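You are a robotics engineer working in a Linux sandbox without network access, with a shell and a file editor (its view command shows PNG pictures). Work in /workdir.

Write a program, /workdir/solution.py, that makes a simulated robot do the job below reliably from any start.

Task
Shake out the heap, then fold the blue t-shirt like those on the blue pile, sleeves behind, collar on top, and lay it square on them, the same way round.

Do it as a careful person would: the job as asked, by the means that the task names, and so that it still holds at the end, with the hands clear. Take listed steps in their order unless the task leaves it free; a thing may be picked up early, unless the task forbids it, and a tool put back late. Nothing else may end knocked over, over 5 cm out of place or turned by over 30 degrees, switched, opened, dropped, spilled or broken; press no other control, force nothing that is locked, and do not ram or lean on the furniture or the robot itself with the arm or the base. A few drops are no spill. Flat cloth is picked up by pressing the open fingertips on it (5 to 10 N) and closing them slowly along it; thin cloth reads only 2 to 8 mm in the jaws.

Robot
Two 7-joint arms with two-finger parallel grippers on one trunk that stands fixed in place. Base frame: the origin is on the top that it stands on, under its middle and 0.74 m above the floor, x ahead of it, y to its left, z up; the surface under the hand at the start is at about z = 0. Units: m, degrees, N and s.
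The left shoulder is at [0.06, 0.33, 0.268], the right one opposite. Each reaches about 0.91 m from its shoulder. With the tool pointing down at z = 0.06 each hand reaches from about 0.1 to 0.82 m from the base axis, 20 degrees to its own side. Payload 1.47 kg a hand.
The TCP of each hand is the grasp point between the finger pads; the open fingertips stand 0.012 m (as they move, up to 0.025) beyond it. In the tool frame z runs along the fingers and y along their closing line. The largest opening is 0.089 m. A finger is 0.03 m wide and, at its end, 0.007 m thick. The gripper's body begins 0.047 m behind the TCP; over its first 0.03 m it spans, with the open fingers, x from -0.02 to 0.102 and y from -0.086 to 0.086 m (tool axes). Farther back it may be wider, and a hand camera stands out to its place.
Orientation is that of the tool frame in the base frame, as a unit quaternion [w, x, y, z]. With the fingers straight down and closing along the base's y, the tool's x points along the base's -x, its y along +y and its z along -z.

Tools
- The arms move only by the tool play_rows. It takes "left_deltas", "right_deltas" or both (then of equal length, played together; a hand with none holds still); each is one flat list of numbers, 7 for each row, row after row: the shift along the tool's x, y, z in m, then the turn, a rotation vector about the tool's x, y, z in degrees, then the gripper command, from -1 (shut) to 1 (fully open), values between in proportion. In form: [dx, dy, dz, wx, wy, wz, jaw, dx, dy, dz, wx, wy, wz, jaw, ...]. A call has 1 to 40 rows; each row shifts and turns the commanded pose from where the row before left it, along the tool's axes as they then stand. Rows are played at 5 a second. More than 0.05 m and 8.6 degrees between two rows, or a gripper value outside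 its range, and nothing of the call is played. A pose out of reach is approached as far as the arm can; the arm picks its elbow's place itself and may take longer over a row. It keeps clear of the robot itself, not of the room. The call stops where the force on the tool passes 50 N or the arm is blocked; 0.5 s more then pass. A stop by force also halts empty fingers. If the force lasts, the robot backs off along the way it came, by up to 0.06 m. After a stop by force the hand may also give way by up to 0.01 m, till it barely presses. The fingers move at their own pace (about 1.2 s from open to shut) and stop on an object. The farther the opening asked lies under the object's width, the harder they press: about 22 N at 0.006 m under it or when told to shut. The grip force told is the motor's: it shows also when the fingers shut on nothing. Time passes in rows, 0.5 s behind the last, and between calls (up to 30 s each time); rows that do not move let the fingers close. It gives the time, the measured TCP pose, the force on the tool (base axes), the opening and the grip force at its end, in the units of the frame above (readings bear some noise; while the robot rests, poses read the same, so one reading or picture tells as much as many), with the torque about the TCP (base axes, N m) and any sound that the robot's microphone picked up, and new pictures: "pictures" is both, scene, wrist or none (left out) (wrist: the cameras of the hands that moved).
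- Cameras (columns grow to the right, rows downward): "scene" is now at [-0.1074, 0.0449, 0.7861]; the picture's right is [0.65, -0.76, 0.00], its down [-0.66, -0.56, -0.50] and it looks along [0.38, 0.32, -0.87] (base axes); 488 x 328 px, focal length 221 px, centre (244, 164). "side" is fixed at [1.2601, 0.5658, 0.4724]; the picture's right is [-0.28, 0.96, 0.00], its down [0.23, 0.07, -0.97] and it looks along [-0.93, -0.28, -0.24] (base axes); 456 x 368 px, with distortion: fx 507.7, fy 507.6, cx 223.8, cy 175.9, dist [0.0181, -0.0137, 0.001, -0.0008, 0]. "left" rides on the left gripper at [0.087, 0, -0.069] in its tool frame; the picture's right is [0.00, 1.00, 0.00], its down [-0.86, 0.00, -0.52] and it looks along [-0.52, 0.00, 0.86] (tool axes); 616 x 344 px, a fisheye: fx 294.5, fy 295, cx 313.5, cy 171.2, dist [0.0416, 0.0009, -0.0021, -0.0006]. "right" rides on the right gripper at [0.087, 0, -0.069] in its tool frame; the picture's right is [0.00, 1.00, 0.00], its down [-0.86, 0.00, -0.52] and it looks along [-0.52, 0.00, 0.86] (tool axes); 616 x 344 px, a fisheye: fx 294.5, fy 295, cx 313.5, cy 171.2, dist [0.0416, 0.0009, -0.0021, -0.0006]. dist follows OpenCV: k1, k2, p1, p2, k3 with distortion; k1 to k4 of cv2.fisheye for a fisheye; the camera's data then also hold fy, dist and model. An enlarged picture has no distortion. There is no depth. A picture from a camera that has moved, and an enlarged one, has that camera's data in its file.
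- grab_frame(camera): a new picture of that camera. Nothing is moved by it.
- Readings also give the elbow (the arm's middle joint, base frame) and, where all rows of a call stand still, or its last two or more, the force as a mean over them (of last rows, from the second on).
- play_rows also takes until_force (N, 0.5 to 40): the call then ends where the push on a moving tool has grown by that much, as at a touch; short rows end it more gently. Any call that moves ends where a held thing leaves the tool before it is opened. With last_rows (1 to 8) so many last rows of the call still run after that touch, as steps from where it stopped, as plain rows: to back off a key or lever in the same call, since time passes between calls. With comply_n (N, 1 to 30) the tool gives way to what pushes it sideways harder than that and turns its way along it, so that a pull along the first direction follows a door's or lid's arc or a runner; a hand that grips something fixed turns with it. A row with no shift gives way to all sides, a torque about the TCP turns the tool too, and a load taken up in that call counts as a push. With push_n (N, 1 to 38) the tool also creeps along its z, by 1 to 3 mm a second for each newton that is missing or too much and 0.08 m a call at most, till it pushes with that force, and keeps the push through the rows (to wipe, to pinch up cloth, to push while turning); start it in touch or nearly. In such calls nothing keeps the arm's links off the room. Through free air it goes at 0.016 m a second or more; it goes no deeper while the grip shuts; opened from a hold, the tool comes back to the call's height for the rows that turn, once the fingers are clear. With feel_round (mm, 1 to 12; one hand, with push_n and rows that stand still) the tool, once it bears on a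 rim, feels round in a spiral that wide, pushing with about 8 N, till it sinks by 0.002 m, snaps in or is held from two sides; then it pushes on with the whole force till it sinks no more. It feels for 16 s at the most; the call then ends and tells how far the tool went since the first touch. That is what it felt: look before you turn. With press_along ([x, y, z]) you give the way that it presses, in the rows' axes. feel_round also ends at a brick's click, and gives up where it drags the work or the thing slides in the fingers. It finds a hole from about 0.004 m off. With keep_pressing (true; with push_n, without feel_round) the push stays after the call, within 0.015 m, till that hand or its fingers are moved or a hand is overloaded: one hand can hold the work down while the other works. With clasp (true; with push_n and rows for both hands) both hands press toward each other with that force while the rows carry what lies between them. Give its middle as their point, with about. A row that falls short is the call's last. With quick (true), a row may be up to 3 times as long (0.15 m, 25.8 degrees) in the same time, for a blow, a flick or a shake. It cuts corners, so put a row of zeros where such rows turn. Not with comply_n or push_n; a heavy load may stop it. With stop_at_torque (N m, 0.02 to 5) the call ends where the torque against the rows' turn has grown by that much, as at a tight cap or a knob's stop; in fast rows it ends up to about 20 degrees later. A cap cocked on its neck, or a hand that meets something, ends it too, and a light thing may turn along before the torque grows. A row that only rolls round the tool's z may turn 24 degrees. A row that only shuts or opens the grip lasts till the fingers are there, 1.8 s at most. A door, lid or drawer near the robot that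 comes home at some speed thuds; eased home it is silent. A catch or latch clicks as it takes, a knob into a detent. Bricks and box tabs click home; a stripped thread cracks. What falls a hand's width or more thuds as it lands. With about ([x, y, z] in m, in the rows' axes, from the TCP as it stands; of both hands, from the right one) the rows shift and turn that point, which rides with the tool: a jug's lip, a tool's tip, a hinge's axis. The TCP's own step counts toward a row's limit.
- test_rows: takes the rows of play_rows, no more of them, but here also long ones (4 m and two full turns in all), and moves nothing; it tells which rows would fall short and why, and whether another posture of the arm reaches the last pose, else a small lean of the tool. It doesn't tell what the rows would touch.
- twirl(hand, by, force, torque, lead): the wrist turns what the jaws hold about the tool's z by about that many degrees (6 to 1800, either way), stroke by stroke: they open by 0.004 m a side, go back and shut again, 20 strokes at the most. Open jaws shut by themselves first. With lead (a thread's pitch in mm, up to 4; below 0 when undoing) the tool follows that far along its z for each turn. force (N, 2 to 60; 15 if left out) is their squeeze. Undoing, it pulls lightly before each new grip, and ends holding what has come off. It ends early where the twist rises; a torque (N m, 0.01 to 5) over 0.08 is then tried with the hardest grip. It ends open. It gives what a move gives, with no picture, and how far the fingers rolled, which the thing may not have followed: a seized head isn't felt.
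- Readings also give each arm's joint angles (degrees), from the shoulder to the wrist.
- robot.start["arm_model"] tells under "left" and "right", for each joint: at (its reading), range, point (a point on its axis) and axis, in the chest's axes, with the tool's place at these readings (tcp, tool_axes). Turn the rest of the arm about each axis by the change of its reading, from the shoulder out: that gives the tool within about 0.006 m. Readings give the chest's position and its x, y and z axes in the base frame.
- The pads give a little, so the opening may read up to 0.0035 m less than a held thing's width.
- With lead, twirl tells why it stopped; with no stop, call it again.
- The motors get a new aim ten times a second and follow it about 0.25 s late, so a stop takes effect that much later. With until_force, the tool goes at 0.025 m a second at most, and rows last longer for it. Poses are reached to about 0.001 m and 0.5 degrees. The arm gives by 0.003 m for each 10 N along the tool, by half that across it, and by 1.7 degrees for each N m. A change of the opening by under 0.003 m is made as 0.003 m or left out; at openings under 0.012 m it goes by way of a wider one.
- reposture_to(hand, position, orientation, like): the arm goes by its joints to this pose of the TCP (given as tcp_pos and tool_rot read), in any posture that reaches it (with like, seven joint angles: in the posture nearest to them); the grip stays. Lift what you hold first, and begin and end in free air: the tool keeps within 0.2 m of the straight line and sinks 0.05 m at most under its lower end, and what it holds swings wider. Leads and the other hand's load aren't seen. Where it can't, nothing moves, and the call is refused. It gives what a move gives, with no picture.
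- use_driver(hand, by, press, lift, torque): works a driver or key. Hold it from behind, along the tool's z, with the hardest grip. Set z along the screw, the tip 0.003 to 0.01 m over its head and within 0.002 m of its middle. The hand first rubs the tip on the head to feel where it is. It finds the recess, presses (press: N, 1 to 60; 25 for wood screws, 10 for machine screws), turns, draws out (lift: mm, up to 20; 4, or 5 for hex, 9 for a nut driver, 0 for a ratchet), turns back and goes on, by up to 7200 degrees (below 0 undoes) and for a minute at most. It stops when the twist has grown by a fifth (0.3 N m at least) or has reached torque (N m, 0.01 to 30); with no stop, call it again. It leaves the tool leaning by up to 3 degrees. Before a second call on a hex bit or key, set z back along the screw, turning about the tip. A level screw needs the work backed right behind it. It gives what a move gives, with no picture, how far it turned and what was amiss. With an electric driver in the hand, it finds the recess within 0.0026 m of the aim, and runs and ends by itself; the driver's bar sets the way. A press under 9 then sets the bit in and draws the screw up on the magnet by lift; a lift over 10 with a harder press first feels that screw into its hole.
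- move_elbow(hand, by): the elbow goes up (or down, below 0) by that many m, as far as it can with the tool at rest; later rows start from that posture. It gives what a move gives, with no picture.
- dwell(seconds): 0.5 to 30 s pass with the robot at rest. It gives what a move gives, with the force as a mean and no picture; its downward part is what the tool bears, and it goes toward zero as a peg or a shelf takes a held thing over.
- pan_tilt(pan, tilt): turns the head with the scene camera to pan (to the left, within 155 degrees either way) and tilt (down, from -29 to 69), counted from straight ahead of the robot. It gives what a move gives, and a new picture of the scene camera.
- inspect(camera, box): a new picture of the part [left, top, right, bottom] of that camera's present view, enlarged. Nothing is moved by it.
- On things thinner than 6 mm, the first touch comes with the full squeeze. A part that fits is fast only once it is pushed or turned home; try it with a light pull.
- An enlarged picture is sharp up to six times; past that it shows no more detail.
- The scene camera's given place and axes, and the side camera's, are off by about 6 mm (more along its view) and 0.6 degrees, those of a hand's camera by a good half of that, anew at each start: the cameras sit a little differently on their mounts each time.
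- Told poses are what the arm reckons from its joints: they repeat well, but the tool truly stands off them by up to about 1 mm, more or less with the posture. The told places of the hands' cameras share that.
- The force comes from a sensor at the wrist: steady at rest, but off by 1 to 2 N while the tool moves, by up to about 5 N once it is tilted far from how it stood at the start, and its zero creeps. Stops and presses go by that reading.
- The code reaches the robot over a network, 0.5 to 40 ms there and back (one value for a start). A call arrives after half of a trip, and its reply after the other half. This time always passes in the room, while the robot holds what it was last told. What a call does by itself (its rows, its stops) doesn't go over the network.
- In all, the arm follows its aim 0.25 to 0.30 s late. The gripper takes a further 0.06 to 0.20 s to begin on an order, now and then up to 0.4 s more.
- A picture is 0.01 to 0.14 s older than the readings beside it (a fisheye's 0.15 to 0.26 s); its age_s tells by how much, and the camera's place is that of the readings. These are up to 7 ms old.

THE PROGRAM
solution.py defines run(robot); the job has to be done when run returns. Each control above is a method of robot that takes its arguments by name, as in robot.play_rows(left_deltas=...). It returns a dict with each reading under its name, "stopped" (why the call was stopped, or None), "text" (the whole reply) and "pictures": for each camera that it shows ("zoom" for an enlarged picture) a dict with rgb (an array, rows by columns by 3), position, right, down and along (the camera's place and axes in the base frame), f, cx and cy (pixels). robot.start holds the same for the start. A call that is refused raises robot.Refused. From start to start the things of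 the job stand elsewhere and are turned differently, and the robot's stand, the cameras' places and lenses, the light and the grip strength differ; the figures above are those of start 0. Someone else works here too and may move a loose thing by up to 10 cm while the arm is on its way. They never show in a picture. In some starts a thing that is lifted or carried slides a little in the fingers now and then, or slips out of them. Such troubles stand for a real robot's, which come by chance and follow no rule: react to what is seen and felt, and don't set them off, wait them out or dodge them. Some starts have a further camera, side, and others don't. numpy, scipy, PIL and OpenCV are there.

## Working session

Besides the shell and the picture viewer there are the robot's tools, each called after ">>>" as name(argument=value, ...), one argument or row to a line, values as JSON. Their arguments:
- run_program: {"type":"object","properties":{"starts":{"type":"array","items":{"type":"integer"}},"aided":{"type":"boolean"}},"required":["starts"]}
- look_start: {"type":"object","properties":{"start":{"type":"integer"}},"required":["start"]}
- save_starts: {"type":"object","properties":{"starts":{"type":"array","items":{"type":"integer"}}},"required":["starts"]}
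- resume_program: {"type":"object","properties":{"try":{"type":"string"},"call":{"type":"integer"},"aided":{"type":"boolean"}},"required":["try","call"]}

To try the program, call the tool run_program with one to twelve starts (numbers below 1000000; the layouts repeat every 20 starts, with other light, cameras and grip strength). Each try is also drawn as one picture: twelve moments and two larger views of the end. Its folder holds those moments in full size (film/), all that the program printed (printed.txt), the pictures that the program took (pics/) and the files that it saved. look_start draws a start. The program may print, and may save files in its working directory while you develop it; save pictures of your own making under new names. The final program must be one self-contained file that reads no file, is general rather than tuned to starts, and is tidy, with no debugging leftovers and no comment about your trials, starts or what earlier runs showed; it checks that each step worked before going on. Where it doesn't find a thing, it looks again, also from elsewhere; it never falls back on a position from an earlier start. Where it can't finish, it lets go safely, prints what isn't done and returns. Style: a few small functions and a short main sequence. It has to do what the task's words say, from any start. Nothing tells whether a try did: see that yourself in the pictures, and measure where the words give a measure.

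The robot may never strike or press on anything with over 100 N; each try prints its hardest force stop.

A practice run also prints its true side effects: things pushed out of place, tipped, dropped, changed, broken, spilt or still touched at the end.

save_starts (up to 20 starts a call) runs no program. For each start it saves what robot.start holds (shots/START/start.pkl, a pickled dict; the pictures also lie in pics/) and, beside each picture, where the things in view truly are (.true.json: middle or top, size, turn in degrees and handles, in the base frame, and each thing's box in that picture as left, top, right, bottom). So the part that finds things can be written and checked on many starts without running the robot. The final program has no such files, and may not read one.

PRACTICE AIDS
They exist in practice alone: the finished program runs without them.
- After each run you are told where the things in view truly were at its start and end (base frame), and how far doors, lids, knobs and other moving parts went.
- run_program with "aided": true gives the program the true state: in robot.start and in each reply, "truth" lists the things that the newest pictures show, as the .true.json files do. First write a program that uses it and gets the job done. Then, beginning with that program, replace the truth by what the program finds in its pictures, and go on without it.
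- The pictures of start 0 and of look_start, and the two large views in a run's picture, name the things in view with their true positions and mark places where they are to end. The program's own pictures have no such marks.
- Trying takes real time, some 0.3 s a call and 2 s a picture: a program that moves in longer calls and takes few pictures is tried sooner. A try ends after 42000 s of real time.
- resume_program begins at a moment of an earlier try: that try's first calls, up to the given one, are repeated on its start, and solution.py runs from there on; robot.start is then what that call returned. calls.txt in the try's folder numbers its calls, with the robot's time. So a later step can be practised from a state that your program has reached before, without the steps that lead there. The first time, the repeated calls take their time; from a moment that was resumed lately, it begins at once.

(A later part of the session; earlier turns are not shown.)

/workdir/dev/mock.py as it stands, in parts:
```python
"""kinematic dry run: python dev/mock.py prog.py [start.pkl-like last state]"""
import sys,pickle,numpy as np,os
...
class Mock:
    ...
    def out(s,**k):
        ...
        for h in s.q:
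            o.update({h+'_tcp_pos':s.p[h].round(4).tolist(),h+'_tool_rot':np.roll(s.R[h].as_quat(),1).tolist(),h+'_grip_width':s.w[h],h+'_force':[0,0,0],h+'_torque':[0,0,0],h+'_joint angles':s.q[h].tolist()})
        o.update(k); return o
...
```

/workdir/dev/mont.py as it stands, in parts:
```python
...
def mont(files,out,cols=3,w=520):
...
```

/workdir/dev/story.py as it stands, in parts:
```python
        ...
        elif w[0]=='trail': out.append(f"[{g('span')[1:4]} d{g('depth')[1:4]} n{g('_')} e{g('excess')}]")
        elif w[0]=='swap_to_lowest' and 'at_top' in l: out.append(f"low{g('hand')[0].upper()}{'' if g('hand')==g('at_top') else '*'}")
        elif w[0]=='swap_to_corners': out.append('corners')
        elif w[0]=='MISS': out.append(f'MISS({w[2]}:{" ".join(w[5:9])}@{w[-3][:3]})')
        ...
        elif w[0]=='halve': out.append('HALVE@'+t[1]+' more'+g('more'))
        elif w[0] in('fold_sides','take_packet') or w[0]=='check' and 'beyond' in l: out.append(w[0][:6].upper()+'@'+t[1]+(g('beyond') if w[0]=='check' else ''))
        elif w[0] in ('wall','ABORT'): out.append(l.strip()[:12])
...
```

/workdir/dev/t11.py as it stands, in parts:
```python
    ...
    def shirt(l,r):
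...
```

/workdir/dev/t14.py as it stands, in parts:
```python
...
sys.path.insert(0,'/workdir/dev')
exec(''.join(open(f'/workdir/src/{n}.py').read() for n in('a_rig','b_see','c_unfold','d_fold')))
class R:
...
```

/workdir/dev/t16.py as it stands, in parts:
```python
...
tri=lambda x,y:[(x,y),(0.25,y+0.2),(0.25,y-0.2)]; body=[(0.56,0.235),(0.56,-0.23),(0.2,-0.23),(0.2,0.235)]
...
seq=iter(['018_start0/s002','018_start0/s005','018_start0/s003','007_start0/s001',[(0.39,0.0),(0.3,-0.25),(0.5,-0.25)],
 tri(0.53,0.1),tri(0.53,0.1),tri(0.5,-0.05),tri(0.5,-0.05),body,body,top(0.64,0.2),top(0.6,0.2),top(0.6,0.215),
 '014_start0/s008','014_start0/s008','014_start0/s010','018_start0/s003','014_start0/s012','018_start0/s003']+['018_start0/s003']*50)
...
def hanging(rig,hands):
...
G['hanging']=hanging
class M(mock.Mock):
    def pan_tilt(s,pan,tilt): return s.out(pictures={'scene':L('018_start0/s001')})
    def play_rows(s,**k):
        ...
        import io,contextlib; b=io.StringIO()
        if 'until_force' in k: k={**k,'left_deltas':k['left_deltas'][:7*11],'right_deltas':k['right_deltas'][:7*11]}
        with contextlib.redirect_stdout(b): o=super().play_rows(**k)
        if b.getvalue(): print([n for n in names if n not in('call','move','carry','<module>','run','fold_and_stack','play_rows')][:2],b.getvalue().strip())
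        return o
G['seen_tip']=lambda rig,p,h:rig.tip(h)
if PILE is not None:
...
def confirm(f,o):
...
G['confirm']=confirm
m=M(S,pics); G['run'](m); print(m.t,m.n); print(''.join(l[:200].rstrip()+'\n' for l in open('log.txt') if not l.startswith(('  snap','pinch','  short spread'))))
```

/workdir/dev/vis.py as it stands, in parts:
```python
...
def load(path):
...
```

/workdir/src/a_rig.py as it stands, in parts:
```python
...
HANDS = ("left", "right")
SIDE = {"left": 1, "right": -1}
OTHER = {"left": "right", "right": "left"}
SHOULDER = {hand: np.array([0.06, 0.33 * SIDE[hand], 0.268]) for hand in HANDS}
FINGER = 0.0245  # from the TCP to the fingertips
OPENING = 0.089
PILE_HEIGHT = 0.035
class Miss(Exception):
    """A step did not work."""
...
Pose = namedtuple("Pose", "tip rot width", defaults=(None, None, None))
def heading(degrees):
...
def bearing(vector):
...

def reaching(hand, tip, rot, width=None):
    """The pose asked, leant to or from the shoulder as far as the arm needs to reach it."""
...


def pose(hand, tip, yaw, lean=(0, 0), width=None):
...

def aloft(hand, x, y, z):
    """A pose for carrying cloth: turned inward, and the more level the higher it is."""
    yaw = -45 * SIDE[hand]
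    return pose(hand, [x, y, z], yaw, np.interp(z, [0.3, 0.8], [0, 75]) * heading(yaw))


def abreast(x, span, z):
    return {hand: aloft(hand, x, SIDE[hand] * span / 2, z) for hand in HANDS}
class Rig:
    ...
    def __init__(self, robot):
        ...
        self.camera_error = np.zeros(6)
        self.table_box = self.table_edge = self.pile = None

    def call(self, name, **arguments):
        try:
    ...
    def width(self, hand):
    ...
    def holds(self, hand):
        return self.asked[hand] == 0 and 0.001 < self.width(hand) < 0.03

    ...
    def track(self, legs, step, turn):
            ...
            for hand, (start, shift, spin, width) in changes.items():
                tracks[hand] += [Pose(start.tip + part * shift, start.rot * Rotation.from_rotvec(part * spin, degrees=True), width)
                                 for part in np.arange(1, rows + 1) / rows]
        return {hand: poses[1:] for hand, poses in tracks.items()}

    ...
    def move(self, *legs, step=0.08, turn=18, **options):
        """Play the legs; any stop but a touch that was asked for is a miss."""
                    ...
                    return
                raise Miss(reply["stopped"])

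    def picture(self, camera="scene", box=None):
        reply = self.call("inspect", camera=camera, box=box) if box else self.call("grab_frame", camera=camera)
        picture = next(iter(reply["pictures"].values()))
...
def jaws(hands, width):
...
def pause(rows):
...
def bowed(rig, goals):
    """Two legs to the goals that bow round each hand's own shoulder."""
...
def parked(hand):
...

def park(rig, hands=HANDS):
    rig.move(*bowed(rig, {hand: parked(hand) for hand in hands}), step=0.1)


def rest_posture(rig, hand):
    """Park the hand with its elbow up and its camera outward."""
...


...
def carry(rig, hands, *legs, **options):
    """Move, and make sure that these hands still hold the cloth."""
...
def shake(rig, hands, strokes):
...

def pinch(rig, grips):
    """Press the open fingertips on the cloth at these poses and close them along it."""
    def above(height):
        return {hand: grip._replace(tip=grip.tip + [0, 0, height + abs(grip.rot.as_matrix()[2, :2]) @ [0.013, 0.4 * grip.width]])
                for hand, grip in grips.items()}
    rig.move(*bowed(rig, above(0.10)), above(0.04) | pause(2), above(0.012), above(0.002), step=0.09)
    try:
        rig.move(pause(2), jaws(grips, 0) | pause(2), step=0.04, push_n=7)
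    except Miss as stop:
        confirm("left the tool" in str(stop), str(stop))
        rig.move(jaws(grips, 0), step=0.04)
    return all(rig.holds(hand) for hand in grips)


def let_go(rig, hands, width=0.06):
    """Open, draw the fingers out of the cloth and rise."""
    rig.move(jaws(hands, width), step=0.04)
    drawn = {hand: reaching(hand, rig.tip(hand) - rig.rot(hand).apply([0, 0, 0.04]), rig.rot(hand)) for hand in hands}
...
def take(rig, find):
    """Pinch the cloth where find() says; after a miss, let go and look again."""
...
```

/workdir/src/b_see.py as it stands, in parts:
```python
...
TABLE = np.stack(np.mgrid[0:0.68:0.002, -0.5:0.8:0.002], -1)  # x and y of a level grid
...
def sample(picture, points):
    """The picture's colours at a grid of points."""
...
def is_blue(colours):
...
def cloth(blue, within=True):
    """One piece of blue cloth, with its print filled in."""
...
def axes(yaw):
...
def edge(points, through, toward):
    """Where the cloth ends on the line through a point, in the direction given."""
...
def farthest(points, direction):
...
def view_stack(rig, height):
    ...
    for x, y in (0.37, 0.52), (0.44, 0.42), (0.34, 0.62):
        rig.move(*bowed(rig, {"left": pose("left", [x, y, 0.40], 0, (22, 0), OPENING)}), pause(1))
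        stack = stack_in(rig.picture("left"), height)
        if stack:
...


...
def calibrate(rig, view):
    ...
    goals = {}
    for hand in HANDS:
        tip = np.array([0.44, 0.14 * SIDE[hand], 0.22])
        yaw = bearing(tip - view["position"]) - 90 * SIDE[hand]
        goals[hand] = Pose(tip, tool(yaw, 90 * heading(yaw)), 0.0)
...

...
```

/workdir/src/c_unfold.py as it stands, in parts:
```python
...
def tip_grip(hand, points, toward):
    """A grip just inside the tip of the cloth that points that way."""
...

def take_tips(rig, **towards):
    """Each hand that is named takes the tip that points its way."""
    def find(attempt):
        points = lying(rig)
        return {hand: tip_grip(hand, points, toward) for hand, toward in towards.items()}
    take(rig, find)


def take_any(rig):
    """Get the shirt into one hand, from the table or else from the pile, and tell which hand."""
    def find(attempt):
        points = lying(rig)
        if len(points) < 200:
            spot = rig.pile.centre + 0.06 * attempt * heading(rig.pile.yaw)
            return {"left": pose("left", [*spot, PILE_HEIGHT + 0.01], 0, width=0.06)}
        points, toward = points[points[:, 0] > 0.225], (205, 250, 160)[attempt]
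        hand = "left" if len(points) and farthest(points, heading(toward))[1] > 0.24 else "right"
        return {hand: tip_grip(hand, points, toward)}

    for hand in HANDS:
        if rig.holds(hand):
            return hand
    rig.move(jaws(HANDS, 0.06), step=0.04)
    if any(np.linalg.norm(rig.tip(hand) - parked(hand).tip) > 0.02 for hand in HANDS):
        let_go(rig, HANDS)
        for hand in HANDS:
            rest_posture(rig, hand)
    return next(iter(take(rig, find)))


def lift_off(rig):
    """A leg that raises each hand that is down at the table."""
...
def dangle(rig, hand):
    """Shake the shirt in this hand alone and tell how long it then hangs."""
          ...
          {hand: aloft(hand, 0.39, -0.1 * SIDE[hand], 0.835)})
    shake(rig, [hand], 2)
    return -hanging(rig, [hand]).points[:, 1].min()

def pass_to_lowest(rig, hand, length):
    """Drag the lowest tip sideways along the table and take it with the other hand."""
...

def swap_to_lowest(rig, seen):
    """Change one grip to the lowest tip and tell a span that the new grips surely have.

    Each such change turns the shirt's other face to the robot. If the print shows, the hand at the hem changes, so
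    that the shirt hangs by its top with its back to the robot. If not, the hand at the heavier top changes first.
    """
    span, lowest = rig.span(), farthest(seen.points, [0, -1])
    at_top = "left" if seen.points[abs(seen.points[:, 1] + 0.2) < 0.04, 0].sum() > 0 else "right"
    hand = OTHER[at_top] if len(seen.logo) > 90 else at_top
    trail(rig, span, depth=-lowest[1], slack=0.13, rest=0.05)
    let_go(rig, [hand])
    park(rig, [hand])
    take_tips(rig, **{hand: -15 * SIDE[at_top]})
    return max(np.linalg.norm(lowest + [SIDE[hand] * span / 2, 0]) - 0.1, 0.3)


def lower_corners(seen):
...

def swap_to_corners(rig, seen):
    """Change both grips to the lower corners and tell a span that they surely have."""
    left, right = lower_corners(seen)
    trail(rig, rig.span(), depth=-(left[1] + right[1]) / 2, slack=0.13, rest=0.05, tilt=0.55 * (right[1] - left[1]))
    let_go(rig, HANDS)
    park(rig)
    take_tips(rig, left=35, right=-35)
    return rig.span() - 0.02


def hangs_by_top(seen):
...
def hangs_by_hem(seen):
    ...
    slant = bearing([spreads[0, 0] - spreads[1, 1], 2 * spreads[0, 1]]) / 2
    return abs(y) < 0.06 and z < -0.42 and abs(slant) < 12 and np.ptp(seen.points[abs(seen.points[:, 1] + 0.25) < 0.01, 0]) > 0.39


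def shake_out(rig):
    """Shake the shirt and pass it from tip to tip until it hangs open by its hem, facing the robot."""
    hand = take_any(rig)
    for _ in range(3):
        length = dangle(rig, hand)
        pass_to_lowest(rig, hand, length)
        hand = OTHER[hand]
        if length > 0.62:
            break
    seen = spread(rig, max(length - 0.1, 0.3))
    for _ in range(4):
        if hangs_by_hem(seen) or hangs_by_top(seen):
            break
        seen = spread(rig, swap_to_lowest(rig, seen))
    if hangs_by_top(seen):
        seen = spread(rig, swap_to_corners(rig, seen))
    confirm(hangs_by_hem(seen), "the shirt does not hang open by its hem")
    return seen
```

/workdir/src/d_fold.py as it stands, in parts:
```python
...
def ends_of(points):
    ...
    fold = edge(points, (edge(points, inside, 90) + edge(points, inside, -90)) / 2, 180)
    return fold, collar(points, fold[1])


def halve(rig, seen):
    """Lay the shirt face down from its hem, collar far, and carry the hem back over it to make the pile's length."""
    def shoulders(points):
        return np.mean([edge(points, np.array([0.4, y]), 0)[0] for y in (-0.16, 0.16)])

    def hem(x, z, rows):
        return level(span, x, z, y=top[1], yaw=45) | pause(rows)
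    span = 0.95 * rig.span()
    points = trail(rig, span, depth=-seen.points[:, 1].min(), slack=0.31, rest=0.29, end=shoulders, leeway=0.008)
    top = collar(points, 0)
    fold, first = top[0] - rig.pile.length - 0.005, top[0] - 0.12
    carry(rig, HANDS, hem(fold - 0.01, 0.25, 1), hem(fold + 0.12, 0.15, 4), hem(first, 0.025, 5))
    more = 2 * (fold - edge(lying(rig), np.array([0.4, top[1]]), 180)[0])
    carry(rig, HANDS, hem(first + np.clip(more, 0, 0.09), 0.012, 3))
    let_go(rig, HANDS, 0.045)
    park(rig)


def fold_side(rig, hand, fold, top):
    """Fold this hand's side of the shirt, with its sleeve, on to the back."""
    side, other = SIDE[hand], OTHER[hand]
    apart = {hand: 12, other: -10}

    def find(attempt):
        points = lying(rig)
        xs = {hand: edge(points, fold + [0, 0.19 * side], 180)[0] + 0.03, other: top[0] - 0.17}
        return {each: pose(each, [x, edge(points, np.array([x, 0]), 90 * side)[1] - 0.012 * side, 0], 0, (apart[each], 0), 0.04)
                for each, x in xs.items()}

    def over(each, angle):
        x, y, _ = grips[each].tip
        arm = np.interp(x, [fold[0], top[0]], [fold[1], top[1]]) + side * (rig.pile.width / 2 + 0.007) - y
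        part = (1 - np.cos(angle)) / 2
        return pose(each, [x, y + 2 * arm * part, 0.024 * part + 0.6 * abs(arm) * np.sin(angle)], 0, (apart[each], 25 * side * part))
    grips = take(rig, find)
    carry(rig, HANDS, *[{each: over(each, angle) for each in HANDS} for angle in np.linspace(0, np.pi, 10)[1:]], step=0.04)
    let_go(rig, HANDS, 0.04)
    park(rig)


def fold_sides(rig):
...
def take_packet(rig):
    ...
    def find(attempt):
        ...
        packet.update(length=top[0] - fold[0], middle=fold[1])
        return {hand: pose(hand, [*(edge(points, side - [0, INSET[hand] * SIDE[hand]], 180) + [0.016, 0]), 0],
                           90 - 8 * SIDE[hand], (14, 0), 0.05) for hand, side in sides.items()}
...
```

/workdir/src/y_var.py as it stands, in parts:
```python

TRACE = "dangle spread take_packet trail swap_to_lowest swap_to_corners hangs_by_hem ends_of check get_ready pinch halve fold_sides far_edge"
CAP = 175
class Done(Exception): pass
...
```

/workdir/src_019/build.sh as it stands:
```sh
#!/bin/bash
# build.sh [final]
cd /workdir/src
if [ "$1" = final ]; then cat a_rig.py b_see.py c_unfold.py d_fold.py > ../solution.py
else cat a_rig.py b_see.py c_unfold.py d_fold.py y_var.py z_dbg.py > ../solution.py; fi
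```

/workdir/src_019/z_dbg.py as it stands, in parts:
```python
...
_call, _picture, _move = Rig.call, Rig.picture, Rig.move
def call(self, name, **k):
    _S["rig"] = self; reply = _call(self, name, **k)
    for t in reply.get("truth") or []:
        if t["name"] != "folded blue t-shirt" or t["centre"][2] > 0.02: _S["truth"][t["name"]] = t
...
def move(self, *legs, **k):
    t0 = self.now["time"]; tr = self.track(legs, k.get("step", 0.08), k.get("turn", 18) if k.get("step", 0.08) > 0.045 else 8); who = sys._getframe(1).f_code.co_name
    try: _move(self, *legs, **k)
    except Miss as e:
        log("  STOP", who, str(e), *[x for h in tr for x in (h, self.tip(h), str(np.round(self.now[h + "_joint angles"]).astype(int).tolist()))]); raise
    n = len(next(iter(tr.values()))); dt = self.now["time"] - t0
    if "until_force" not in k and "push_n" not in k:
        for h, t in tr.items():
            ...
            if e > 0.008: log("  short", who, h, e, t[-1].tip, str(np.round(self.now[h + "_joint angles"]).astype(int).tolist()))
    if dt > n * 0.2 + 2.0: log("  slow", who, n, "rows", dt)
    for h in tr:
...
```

View /workdir/v/m.png

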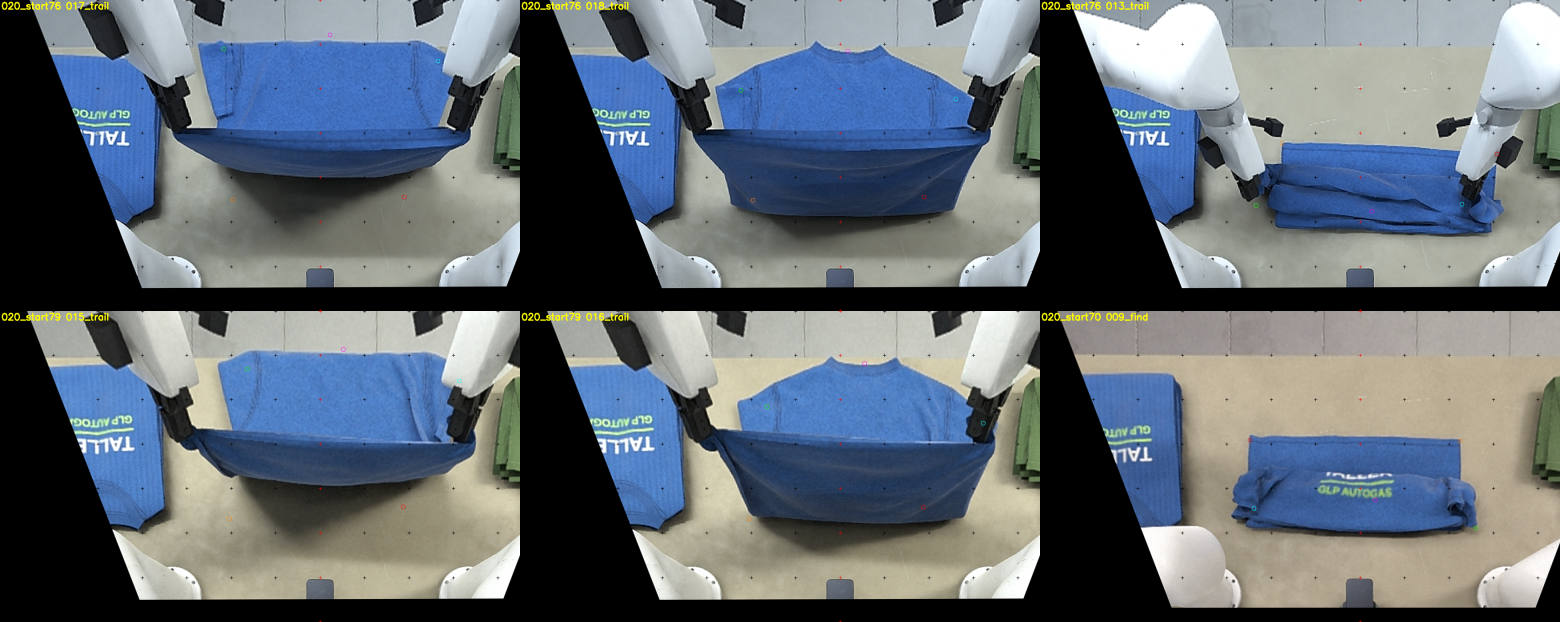

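```bash
cd /workdir; cp -r src src_020; python - <<'E'
import re
def sub(f,old,new,count=1):
    s=open(f).read(); assert old in s,(f,old); open(f,'w').write(s.replace(old,new,count))
def fn(f,name,new):
    s=open(f).read(); m=re.search(r'^def '+name+r'\(.*?(?=^\S|\Z)',s[s.index('def '+name+'(') if False else 0:],re.S|re.M)
    i=s.index('\ndef '+name+'(')+1; m=re.search(r'\n\n\n',s[i:]); j=i+m.start() if m else len(s.rstrip('\n'))
    open(f,'w').write(s[:i]+new.strip('\n')+s[j:])
A,B,C,D=(f'src/{n}.py' for n in('a_rig','b_see','c_unfold','d_fold'))
fn(A,'reaching','''
def overreach(hand, tip, rot):
    """The vector by which this pose puts the wrist outside the arm's reach."""
    along = rot.apply([0, 0, 1])
    wrist = tip - 0.271 * along - SHOULDER[hand]
    span = np.hypot(wrist @ along, np.linalg.norm(np.cross(wrist, along)) - 0.076)
    return (span - np.clip(span, 0.165, 0.632)) * wrist / np.linalg.norm(wrist)


def reaching(hand, tip, rot, width=None):
    """The pose asked, leant to or from the shoulder as far as the arm needs to reach it."""
    tip, leans = np.array(tip, float), []
    hinge = np.append(heading(bearing(tip - SHOULDER[hand]) - 90), 0)
    for lean in sorted(range(-44, 81, 2), key=abs):
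        leant = Rotation.from_rotvec(lean * hinge, degrees=True) * rot
        leans.append((np.linalg.norm(overreach(hand, tip, leant)), leant))
        if leans[-1][0] == 0:
            break
    return Pose(tip, min(leans, key=lambda each: each[0])[1], width)
''')
fn(A,'aloft','''
def aloft(hand, x, y, z):
    """A pose for carrying cloth: turned inward, and the more level the higher it is."""
    yaw = -45 * SIDE[hand]
    way = np.interp(x, [0.26, 0.38], [-75, -45]) * SIDE[hand]
    return pose(hand, [x, y, z], yaw, np.interp(z, [0.3, 0.8], [0, 75]) * heading(way))
''')
sub(A,"        self.table_box = self.table_edge = self.pile = None\n","        self.table_box = self.table_edge = self.pile = None\n        self.laid_on_pile = False\n")
sub(A,"return self.asked[hand] == 0 and 0.001 < self.width(hand) < 0.03",'return self.asked[hand] == 0 and self.now[hand + "_grasp_force"] > 5 and self.width(hand) > 0.001')
sub(A,'''                tracks[hand] += [Pose(start.tip + part * shift, start.rot * Rotation.from_rotvec(part * spin, degrees=True), width)
                                 for part in np.arange(1, rows + 1) / rows]
''','''                for part in np.arange(1, rows + 1) / rows:
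                    tip, rot = start.tip + part * shift, start.rot * Rotation.from_rotvec(part * spin, degrees=True)
                    tracks[hand].append(Pose(tip - overreach(hand, tip, rot), rot, width))
''')
sub(A,'''                raise Miss(reply["stopped"])
''','''                raise Miss(reply["stopped"])
            if max(np.linalg.norm(poses[-1].tip - self.tip(hand)) for hand, poses in part.items()) > 0.04:
                raise Miss("an arm falls short of its way")
''')
fn(A,'park','''
def park(rig, hands=HANDS):
    rig.move(*bowed(rig, {hand: parked(hand) for hand in hands}), step=0.1)
    rest_posture(rig, hands)
''')
fn(A,'rest_posture','''
def rest_posture(rig, hands=HANDS):
    """See to it that these hands are parked with their elbows up."""
    for hand in hands:
        goal = parked(hand)
        if np.linalg.norm(rig.tip(hand) - goal.tip) > 0.02 or abs(rig.now[hand + "_joint angles"][2]) > 25:
            rig.call("reposture_to", hand=hand, position=(goal.tip + [0, 0, FINGER]).tolist(),
                     orientation=np.roll(goal.rot.as_quat(), 1).tolist(), like=[-20, -19, 0, 120, 0, 80, -40])
''')
fn(A,'pinch','''
def pinch(rig, grips):
    """Press the open fingertips on the cloth at these poses and close them along it; feel for cloth that lies high."""
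    def above(height):
        return {hand: grip._replace(tip=grip.tip + [0, 0, height + abs(grip.rot.as_matrix()[2, :2]) @ [0.013, 0.4 * grip.width]])
                for hand, grip in grips.items()}
    rig.move(*bowed(rig, above(0.10)), above(0.04) | pause(2), above(0.012), above(0) | pause(2), step=0.09)
    try:
        if any(grip.tip[2] > 0 for grip in grips.values()):
            rig.move(pause(3), jaws(grips, 0) | pause(2), step=0.04, push_n=8)
        else:
            rig.move(jaws(grips, 0), step=0.04)
    except Miss as stop:
        confirm("left the tool" in str(stop), str(stop))
        rig.move(jaws(grips, 0), step=0.04)
    return all(rig.holds(hand) for hand in grips)
''')
fn(B,'lying','''
def lying(rig, height=0.004, camera="scene"):
    """The points of the table, beside the pile, that the shirt covers."""
    picture = rig.picture(camera, rig.table_box if camera == "scene" else None)
    blue = is_blue(sample(picture, np.insert(TABLE, 2, height, axis=-1)))
    return TABLE[cloth(blue & (TABLE[..., 1] < rig.pile.points[:, 1].min() - 0.012))]


def look_down(rig, hand, x, y):
    rig.move(*bowed(rig, {hand: pose(hand, [x, y, 0.40], 0, (22, 0), OPENING)}), pause(1))


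def search(rig):
    """The points that the shirt covers, as the head sees them or else the right hand from above."""
    points = lying(rig)
    if len(points) < 200:
        look_down(rig, "right", 0.4, -0.1)
        points = lying(rig, camera="right")
        park(rig, ["right"])
    confirm(len(points) >= 200, "the blue t-shirt is not seen on the table")
    return points
''')
sub(B,'''        rig.move(*bowed(rig, {"left": pose("left", [x, y, 0.40], 0, (22, 0), OPENING)}), pause(1))
''','''        look_down(rig, "left", x, y)
''')
sub(B,'''    for hand in HANDS:
        rest_posture(rig, hand)
    view = rig.call("pan_tilt", pan=0, tilt=50)''','''    rest_posture(rig)
    view = rig.call("pan_tilt", pan=0, tilt=44)''')
fn(C,'take_tips','''
def take_tips(rig, **towards):
    """Each hand that is named takes the tip that points its way."""
    def find(attempt):
        points = lying(rig)
        grips = {hand: tip_grip(hand, points, toward) for hand, toward in towards.items()}
        left, right = (grips[hand].tip if hand in grips else rig.tip(hand) for hand in HANDS)
        confirm(np.linalg.norm(left - right) > 0.2, "the hands would come too near each other")
        return grips
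    take(rig, find)
''')
fn(C,'take_any','''
def take_any(rig):
    """Get the shirt into one hand, from the table or from where it was laid on the pile, and tell which hand."""
    def find(attempt):
        if rig.laid_on_pile:
            spot = rig.pile.centre + (0.12 - 0.06 * attempt) * heading(rig.pile.yaw)
            return {"left": pose("left", [*spot, PILE_HEIGHT + 0.02], 0, width=0.06)}
        points, toward = search(rig), (205, 250, 160)[attempt]
        points = points[points[:, 0] > 0.225]
        hand = "left" if len(points) and farthest(points, heading(toward))[1] > 0.24 else "right"
        return {hand: tip_grip(hand, points, toward)}

    holding = [hand for hand in HANDS if rig.holds(hand)]
    if not holding:
        if any(np.linalg.norm(rig.tip(hand) - parked(hand).tip) > 0.02 for hand in HANDS):
            let_go(rig, HANDS)
            rest_posture(rig)
        holding = list(take(rig, find))
    rig.laid_on_pile = False
    return holding[0]
''')
sub(C,'''    shake(rig, [hand], 2)
''','''    rest_posture(rig, [other])
    shake(rig, [hand], 2)
''')
fn(C,'spread','''
def spread(rig):
    """Draw the shirt taut between the hands, shake it and see how it hangs."""
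    span = rig.span()
    carry(rig, HANDS, lift_off(rig), abreast(0.42, span - 0.02, 0.76))
    carry(rig, HANDS, abreast(0.42, min(span + 0.37, 0.86), 0.76), step=0.005, until_force=3)
    carry(rig, HANDS, abreast(0.42, 0.93 * rig.span(), 0.76))
    shake(rig, HANDS, 1)
    return hanging(rig, HANDS)
''')
fn(C,'level','''
def level(hand, x, y, z, yaw=-45):
    """A pose for trailing cloth, leant so that the wrist keeps neither too near the shoulder nor too far from it."""
    lean = np.interp(x, [0.24, 0.46, 0.67], [-25, 0, 25]) + np.interp(z, [0.4, 0.75], [0, 60])
    return pose(hand, [x, y, z], yaw * SIDE[hand], (lean, 0))
''')
fn(C,'trail','''
def trail(rig, span, depth, slack, rest, excess, tilt=0.0):
    """Draw the shirt up over the table's far edge, so that it trails flat, till excess() finds none of it too far out."""
    def at(x, z, span=span):
        return {hand: level(hand, x, SIDE[hand] * span / 2, z + SIDE[hand] * tilt) for hand in HANDS}
    beyond, height = rig.table_edge + 0.07, depth - slack
    pull = [at(0.24 + (beyond - 0.24) * part, height + 0.08 * part) for part in 1 - np.sin(np.linspace(0, np.pi / 2, 13))]
    carry(rig, HANDS, at(beyond, depth + 0.04) | pause(6), *pull, step=0.06)
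    for _ in range(5):
        carry(rig, HANDS, at(0.24, height), pause(1), at(0.24, rest, min(span, 0.46)), step=0.06)
        points = lying(rig)
        if excess(points) < 0:
            return points
        height += 0.02 + 0.35 * excess(points)
    raise Miss("the shirt still hangs over the table's edge")


def hand_at_top(seen):
    """The hand nearer to the collar: the print lies its way, and so does the bulk of the cloth over the lowest tip."""
    lowest = farthest(seen.points, [0, -1])
    bulk = seen.points[abs(seen.points[:, 1] - lowest[1] - 0.18) < 0.04, 0]
    way = np.median(seen.logo[:, 0]) if len(seen.logo) > 90 else np.sum(2 * bulk - lowest[0])
    return "left" if way > 0 else "right"
''')
fn(C,'swap_to_lowest','''
def swap_to_lowest(rig, seen):
    """Trail the lowest tip outward along the table and change one grip to it.

    Each such change turns the shirt's other face to the robot. If the print shows, the hand at the hem changes, so
    that the shirt hangs by its top with its back to the robot. If not, the hand at the top changes first.
    """
    span, (y, z) = rig.span(), farthest(seen.points, [0, -1])
    hand = OTHER[hand_at_top(seen)] if len(seen.logo) > 90 else hand_at_top(seen)
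    path = [abreast(x, span, max(height - z, 0.08)) for x, height in ((0.26, 0.02), (0.43, -0.06), (0.57, -0.2), (0.57, -0.3))]
    path[-1][hand] = aloft(hand, 0.53, 0.26 * SIDE[hand], 0.05)
    carry(rig, HANDS, *path, step=0.06)
    let_go(rig, [hand])
    park(rig, [hand])
    take_tips(rig, **{hand: 180 - 15 * np.sign(y)})
''')
fn(C,'swap_to_corners','''
def swap_to_corners(rig, seen):
    """Change both grips to the lower corners."""
    left, right = lower_corners(seen)
    trail(rig, rig.span(), depth=-(left[1] + right[1]) / 2, slack=0.18, rest=0.05, tilt=0.55 * (right[1] - left[1]),
          excess=lambda points: points[:, 0].max() + 0.015 - rig.table_edge)
    let_go(rig, HANDS)
    park(rig)
    take_tips(rig, left=35, right=-35)
''')
sub(C,"< 0.01, 0]) > 0.39","< 0.01, 0]) > 0.36")
fn(C,'shake_out','''
def shake_out(rig):
    """Shake the shirt and pass it from tip to tip until it hangs open by its hem, facing the robot."""
    hand = take_any(rig)
    for _ in range(3):
        length = dangle(rig, hand)
        pass_to_lowest(rig, hand, length)
        hand = OTHER[hand]
        if length > 0.62:
            break
    for _ in range(7):
        seen = spread(rig)
        if hangs_by_hem(seen):
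            return seen
        swap = swap_to_corners if hangs_by_top(seen) else swap_to_lowest
        swap(rig, seen)
    raise Miss("the shirt does not hang open by its hem")
''')
fn(D,'collar','''
def collar(points):
    """The point between the collar's two tips, at the far end of the shirt."""
    ys = points[points[:, 0] > points[:, 0].max() - 0.06, 1].mean() + np.arange(-0.11, 0.111, 0.002)
    outline = np.array([points[abs(points[:, 1] - y) < 0.003, 0].max(initial=0) for y in ys])
    tips = np.minimum(outline[:-70], outline[70:])
    best = np.argmax(ndimage.gaussian_filter1d(tips, 1.5))
    return np.array([(outline[best] + outline[best + 70]) / 2, ys[best + 35]])


def shoulders(points):
    """A point of the left shoulder's outline and its like on the right."""
    middle = collar(points)
    return np.array([edge(points, middle + [0, 0.15 * SIDE[hand]], 0) for hand in HANDS])
''')
sub(D,"collar(points, fold[1])","collar(points)")
fn(D,'halve','''
def halve(rig, seen):
    """Lay the shirt face down from its hem, collar far, and carry the hem back over it to make the pile's length."""
    def hem(ahead, z, rows):
        spots = {hand: fold + axes(yaw) @ [ahead, 0.515 * span * SIDE[hand]] for hand in HANDS}
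        return {hand: level(hand, *spot, z, yaw=45) for hand, spot in spots.items()} | pause(rows)
    span = rig.span()
    points = trail(rig, 0.95 * span, depth=-seen.points[:, 1].min(), slack=0.235, rest=0.29,
                   excess=lambda points: shoulders(points)[:, 0].mean() + 0.028 - rig.table_edge)
    yaw = bearing(np.subtract(*shoulders(points))) - 90
    confirm(abs(yaw) < 12, "the shirt lies askew")
    fold = collar(points) - (rig.pile.length + 0.005) * heading(yaw)
    carry(rig, HANDS, hem(0, 0.25, 1), hem(0.12, 0.15, 4), hem(0.235, 0.025, 5))
    more = 2 * (fold - edge(lying(rig), fold, yaw + 180)) @ heading(yaw)
    carry(rig, HANDS, hem(0.235 + np.clip(more, 0, 0.09), 0.012, 3))
    let_go(rig, HANDS, 0.045)
    park(rig)
''')
fn(D,'fold_side','''
def fold_side(rig, hand, fold, top):
    """Fold this hand's side of the shirt, with its sleeve, on to the back."""
    side, yaw = SIDE[hand], bearing(top - fold)
    ahead, out = heading(yaw), heading(yaw + 90 * side)
    apart = {hand: 12, OTHER[hand]: -10}

    def find(attempt):
        points = lying(rig)
        rows = {hand: edge(points, fold + 0.19 * out, yaw + 180) + 0.03 * ahead, OTHER[hand]: top - 0.17 * ahead}
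        return {each: pose(each, [*(edge(points, row, bearing(out)) - 0.012 * out), 0], yaw, (apart[each], 0), 0.04)
                for each, row in rows.items()}

    def over(each, angle):
        spot, part = grips[each].tip[:2], (1 - np.cos(angle)) / 2
        arm = (spot - top) @ out - rig.pile.width / 2 - 0.007
        return pose(each, [*(spot - 2 * arm * part * out), 0.024 * part + 0.6 * arm * np.sin(angle)], yaw, (apart[each], 25 * side * part))
    grips = take(rig, find)
    carry(rig, HANDS, *[{each: over(each, angle) for each in HANDS} for angle in np.linspace(0, np.pi, 10)[1:]], step=0.04)
    let_go(rig, HANDS, 0.04)
    park(rig)
''')
sub(D,"+ [0.016, 0]), 0],","+ [0.016, 0]), 0.008],")
sub(D,'''    let_go(rig, HANDS, 0.04)
    rig.move({"right": aloft''','''    rig.laid_on_pile = True
    let_go(rig, HANDS, 0.04)
    rig.move({"right": aloft''')
E
cat dev/e11.py | head -70; python - <<'E'
import pickle,glob,numpy as np
for f in sorted(glob.glob('/workdir/runs/01[47]_start0/s*.pkl')):
    S=pickle.load(open(f,'rb')); t=S['truth'].get('blue t-shirt',{}); l=S['last']; print(f[14:],t.get('top_z'),t.get('size'),l['left_grasp_force'],l['left_grip_width'])
print(t)
E
```

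```text
def run(robot):
    b = Bot(robot); b.box = table_box(b.snap("first"), x0=0.12, x1=0.68, y=0.55)
    try: main(b, robot)
    except (Stop, robot.Refused) as e: log("ABORT", e); b.say("abort")

def pile_frame(b):
    F = Frame((0.369, 0.521), -1)
    return Frame(F.world(-0.186, -0.143, 0)[:2], F.yaw)

def main(b, robot):
    place(b, pile_frame(b))
    b.snap("end"); b.snap("end", "side"); b.fast(*travel(b, {"left": ([0.36, 0.52, 0.36], tool(0, 25))})); b.snap("above", "left"); b.say("end")
014_start0/s001_first.pkl 0.747 None 12.8 0.0064
014_start0/s002_pull.pkl 0.225 None 11.9 0.0064
014_start0/s003_pull.pkl 0.257 None 13.1 0.0064
014_start0/s004_pull.pkl 0.286 None 12.3 0.0064
014_start0/s005_bodylaid.pkl 0.062 None 12.4 0.0064
014_start0/s006_body.pkl 0.06 None 0.1 0.0604
014_start0/s007_doubled.pkl 0.463 None 21.9 0.0044
014_start0/s008_flat.pkl 0.033 None 0.0 0.0444
014_start0/s009_over.pkl 0.056 None 22.7 0.002
014_start0/s010_one.pkl 0.049 None 0.0 0.04
014_start0/s011_over.pkl 0.048 None 22.3 0.0032
014_start0/s012_packet.pkl 0.048 None 0.1 0.04
014_start0/s013_hanging.pkl 0.462 None 21.6 0.0052
014_start0/s014_hanging.pkl 0.5 None 22.2 0.0052
014_start0/s015_placed.pkl 0.096 None 21.9 0.0052
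014_start0/s016_end.pkl 0.097 None 0.1 0.04
014_start0/s017_above.pkl 0.097 None 0.1 0.04
017_start0/s001_first.pkl 0.048 None 0.1 0.04
017_start0/s002_packet.pkl 0.048 None 0.1 0.04
017_start0/s003_nipped.pkl 0.047 None 17.1 0.008
017_start0/s004_nipped.pkl 0.047 None 17.1 0.008
017_start0/s005_hanging.pkl 0.465 None 13.9 0.006
017_start0/s006_hanging.pkl 0.497 None 13.5 0.006
017_start0/s007_half.pkl 0.302 None 13.4 0.006
017_start0/s008_placed.pkl 0.097 None 13.3 0.006
017_start0/s009_end.pkl 0.089 None 0.0 0.04
017_start0/s010_end.pkl 0.089 None 0.0 0.04
017_start0/s011_above.pkl 0.089 None 0.1 0.04
{'name': 'blue t-shirt', 'centre': [0.407, 0.531, 0.055], 'corners': [[0.202, 0.446, 0.05], [0.551, 0.402, 0.056], [0.566, 0.656, 0.06], [0.229, 0.659, 0.047]], 'top_z': 0.089, 'own_corners': [[0.381, 0.568, 0.041], [0.321, 0.463, 0.041], [0.4, 0.429, 0.04], [0.331, 0.578, 0.04]], 'lies_open': 0.28, 'neck': [0.212, 0.507, 0.042]}
```

```bash
cd /workdir; sed -i 's/_grasp_force"\] > 5/_grasp_force"] > 3/' src/a_rig.py; ls v pics | head -60; ls runs/00[1-4]*/pics | head -60; cat start0/pics/000_scene.true.json 2>/dev/null | head -50; ls start0 start0/pics shots/0 shots/0/pics
```

```text
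pics:

v:
a.png
all_left.png
all_scene.png
all_side.png
b.png
m.png
o.png
runs/002_start0/pics:
000_left.json
000_left.png
000_right.json
000_right.png
000_scene.json
000_scene.png
000_side.json
000_side.png
001_left.json
001_left.png
001_right.json
001_right.png
002_scene.json
002_scene.png
003_zoom.json
003_zoom.png
007_left.json
007_left.png
007_scene.json
007_scene.png
008_side.json
008_side.png

runs/003_start0/pics:
000_left.json
000_left.png
000_right.json
000_right.png
000_scene.json
000_scene.png
000_side.json
000_side.png
004_left.json
004_left.png
004_scene.json
004_scene.png
006_left.json
006_left.png
007_left.json
007_left.png
007_scene.json
007_scene.png
008_left.json
008_left.png
008_scene.json
008_scene.png
009_side.json
009_side.png
010_scene.json
010_scene.png
012_right.json
012_right.png

runs/004_start20/pics:
000_left.json
000_left.png
000_right.json
000_right.png
000_scene.json
shots/0:
pics
start.pkl

shots/0/pics:
000_left.json
000_left.png
000_left.true.json
000_right.json
000_right.png
000_right.true.json
000_scene.json
000_scene.png
000_scene.true.json
000_side.json
000_side.png
000_side.true.json

start0:
pics

start0/pics:
000_left.json
000_left.png
000_right.json
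000_right.png
000_scene.json
000_scene.png
000_side.json
000_side.png
```

View /workdir/runs/002_start0/pics/003_zoom.png

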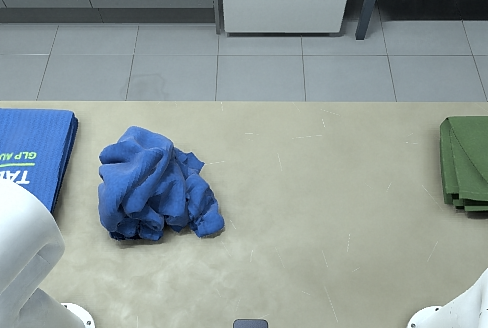

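```bash
cd /workdir; python -c "
import json
for t in json.load(open('shots/0/pics/000_scene.true.json')): print(t)"; ls runs/017_start0/pics; python - <<'E'
import sys,pickle,cv2; sys.path.insert(0,'/workdir/dev')
from mont import mont
ims=[pickle.load(open(f'/workdir/runs/{f}.pkl','rb'))['pic']['rgb'][:,:,::-1] for f in('017_start0/s002_packet','017_start0/s009_end','017_start0/s010_end','017_start0/s011_above')]
mont(ims,'/workdir/v/m.png',2,700)
E
```

```text
time_s
things
087_zoom.json
087_zoom.png
088_scene.json
088_scene.png
089_zoom.json
089_zoom.png
094_left.json
094_left.png
095_right.json
095_right.png
097_scene.json
097_scene.png
099_side.json
099_side.png
102_side.json
102_side.png
104_side.json
104_side.png
109_scene.json
109_scene.png
110_side.json
110_side.png
112_left.json
112_left.png
```

View /workdir/v/m.png

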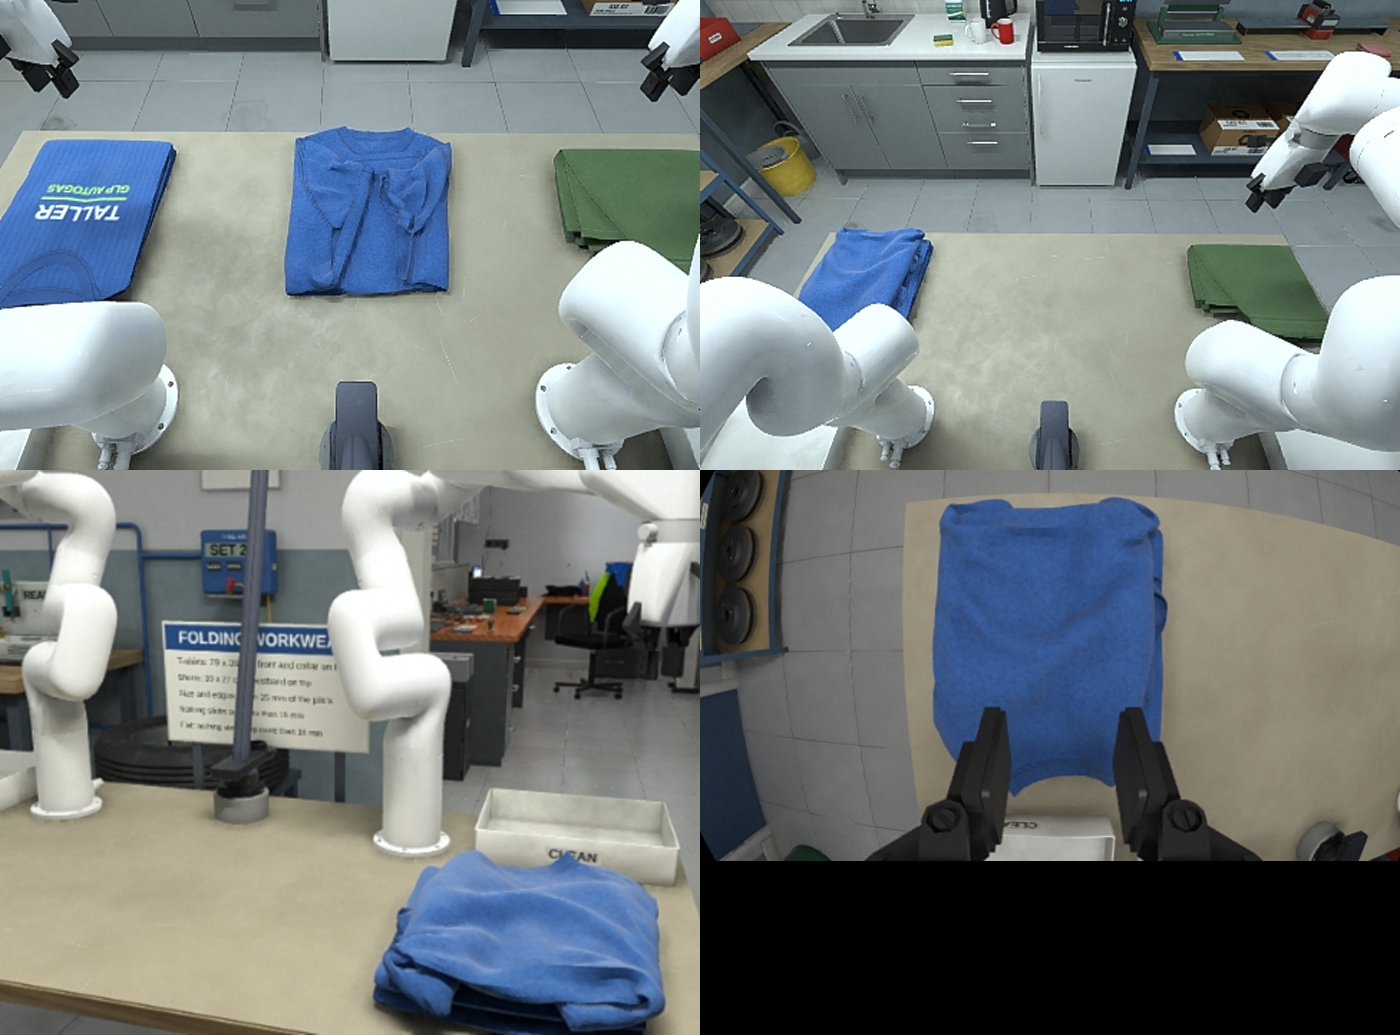

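```bash
cd /workdir; python - <<'E'
import re
s=open('dev/mock.py').read()
s=s.replace("h+'_force':[0,0,0]","h+'_grasp_force':20.,h+'_force':[0,0,0]"); open('dev/mock.py','w').write(s)
s=open('src/y_var.py').read()
s=s.replace('TRACE = "dangle spread take_packet trail','TRACE = "dangle spread take_packet trail').replace("CAP = 175","CAP = 200")
open('src/y_var.py','w').write(s)
s=open('src/z_dbg.py').read()
s=s.replace('''    try: _move(self, *legs, **k)
    except Miss as e:
        log("  STOP", who, str(e),''','''    try: _move(self, *legs, **k)
    except Miss as e:
        print("  TEXT", self.now.get("text", "")[:300].replace("\\n", " "), file=_LOG)
        log("  STOP", who, str(e),''')
s=s.replace('''    if dt > n * 0.2''','''    if who == "pinch": log("  force", *[x for h in tr for x in (self.tip(h)[2], float(self.now[h + "_force"][2]))])
    if dt > n * 0.2''')
s=s.replace('''    for t in reply.get("truth") or []:''','''    if name == "reposture_to": log("  reposture", k["hand"], self.now["time"])
    for t in reply.get("truth") or []:''')
open('src/z_dbg.py','w').write(s)
s=open('dev/t16.py').read()
s=s.replace("tri(0.53,0.1),tri(0.53,0.1),tri(0.5,-0.05),tri(0.5,-0.05),","[(0.3,0.1),(0.55,0.3),(0.55,-0.2)],[(0.3,-0.05),(0.55,0.2),(0.55,-0.2)],")
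s=s.replace("k['left_deltas'][:7*11]","k['left_deltas'][:7*int(next(NS))]").replace("k['right_deltas'][:7*11]}","k['right_deltas'][:7*NS0[0]]}; stop='as much as was asked'")
s=s.replace("        if 'until_force' in k: k={**k,'left_deltas':k['left_deltas'][:7*int(next(NS))],","        stop=None\n        if 'until_force' in k: NS0=[max(1,int((next(NS)-(s.p['left'][1]-s.p['right'][1]-0.033))/0.01))]; k={**k,'left_deltas':k['left_deltas'][:7*NS0[0]],")
s=s.replace("        return o\n","        return dict(o,stopped=stop)\n").replace("class M(","NS=iter([0.76,0.45,float(os.environ.get('SP',0.52)),0.45])\nclass M(")
s=s.replace("('  snap','pinch',","('  snap','pinch','  force',")
open('dev/t16.py','w').write(s)
E
bash src/build.sh; time python dev/t16.py 2>&1 | cut -c1-260
```

```text
['pinch', 'take'] call 55 t=118.1 rows 15 {'gap': (0.01, 14)} {'left': [0.42, -0.29, 0.03], 'right': [0.26, -0.25, 0.03]}
['pinch', 'take'] call 56 t=118.8 rows 1 {'gap': (0.01, 0)} {'left': [0.42, -0.29, 0.03], 'right': [0.26, -0.25, 0.03]}
['fold_side', 'fold_sides'] call 57 t=121.1 rows 9 {'gap': (0.015, 0)} {'left': [0.44, -0.06, 0.05], 'right': [0.27, -0.08, 0.05]}
['lay_on_pile'] call 72 t=148.4 rows 17 {'gap': (0.035, 16)} {'left': [0.2, 0.63, 0.48], 'right': [0.2, 0.39, 0.47]}
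['lay_on_pile'] call 73 t=152.1 rows 16 {'gap': (0.034, 1)} {'left': [0.55, 0.62, 0.08], 'right': [0.53, 0.38, 0.07]}
172.89999999999998 85
VARIANT 0
  reposture left 4.000
  reposture right 8.000
far_edge t=11.6 w=0.089,0.089 ->0.602
get_ready t=13.6 w=0.089,0.089 ->None
PILE [0.371,0.518] -1.146 0.350 0.281 [0.394,0.518] -179.974 [0.0,0.0,0.0,0.0,0.0,0.0]
get_ready t=13.6 w=0.089,0.089 ->None v=0
dangle t=23.0 w=0.089,0.005 ->0.759 hand=right other=left
dangle t=23.0 w=0.089,0.005 ->0.759 hand=right
spread t=41.1 w=0.005,0.005 ->None span=0.509
hangs_by_hem t=41.1 w=0.005,0.005 ->False
swap_to_lowest t=52.1 w=0.005,0.005 ->None span=0.700 y=0.104 z=-0.390 hand=right
swap_to_lowest t=52.1 w=0.005,0.005 ->None
spread t=59.9 w=0.005,0.005 ->None span=0.367
hangs_by_hem t=59.9 w=0.005,0.005 ->False y=-0.092 z=-0.318 spreads=[[0.001,-0.001],[-0.001,0.002]] slant=-72.854
swap_to_lowest t=71.3 w=0.005,0.005 ->None span=0.413 y=-0.008 z=-0.638 hand=left
swap_to_lowest t=71.3 w=0.005,0.005 ->None
spread t=78.5 w=0.005,0.005 ->None span=0.451
hangs_by_hem t=78.5 w=0.005,0.005 ->False
trail t=85.3 w=0.005,0.005 ->None span=0.473 depth=0.578 slack=0.180 rest=0.050 tilt=0.053 beyond=0.672 height=0.398 _=0
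swap_to_corners t=91.6 w=0.005,0.005 ->None left=[0.204,-0.626] right=[-0.164,-0.53]
spread t=97.8 w=0.005,0.005 ->None span=0.433
hangs_by_hem t=97.8 w=0.005,0.005 ->True y=0.000 z=-0.494 spreads=[[0.002,0.0],[0.0,0.001]] slant=0.154
trail t=106.7 w=0.005,0.005 ->None span=0.391 depth=0.710 slack=0.235 rest=0.290 tilt=0.000 beyond=0.672 height=0.501 _=1
halve t=114.6 w=0.045000002,0.045000002 ->None more=0.058 fold=[0.243,-0.001] span=0.411 yaw=0.000
ends_of t=114.6 w=0.045000002,0.045000002 ->([0.238,-0.02],[0.613,-0.055]) inside=[0.278,-0.031] fold=[0.238,-0.02]
fold_sides t=135.6 w=0.039999981999999996,0.039999981999999996 ->None fold=[0.238,-0.02] top=[0.613,-0.055] hand=left
ends_of t=137.6 w=0.089,0.039999981999999996 ->([0.23,-0.029],[0.606,-0.056]) inside=[0.27,-0.037] fold=[0.23,-0.029]
take_packet t=141.8 w=0.005,0.005 ->(0.376,(0.108,-0.108)) packet=(0.376,-0.029)
TOP _
check t=172.0 w=0.089,0.089 ->None beyond=[-0.003,-0.004]
END _
check t=172.9 w=0.089,0.089 ->None
wall 16.262

real	0m17.431s
user	0m16.425s
sys	0m0.315s
```

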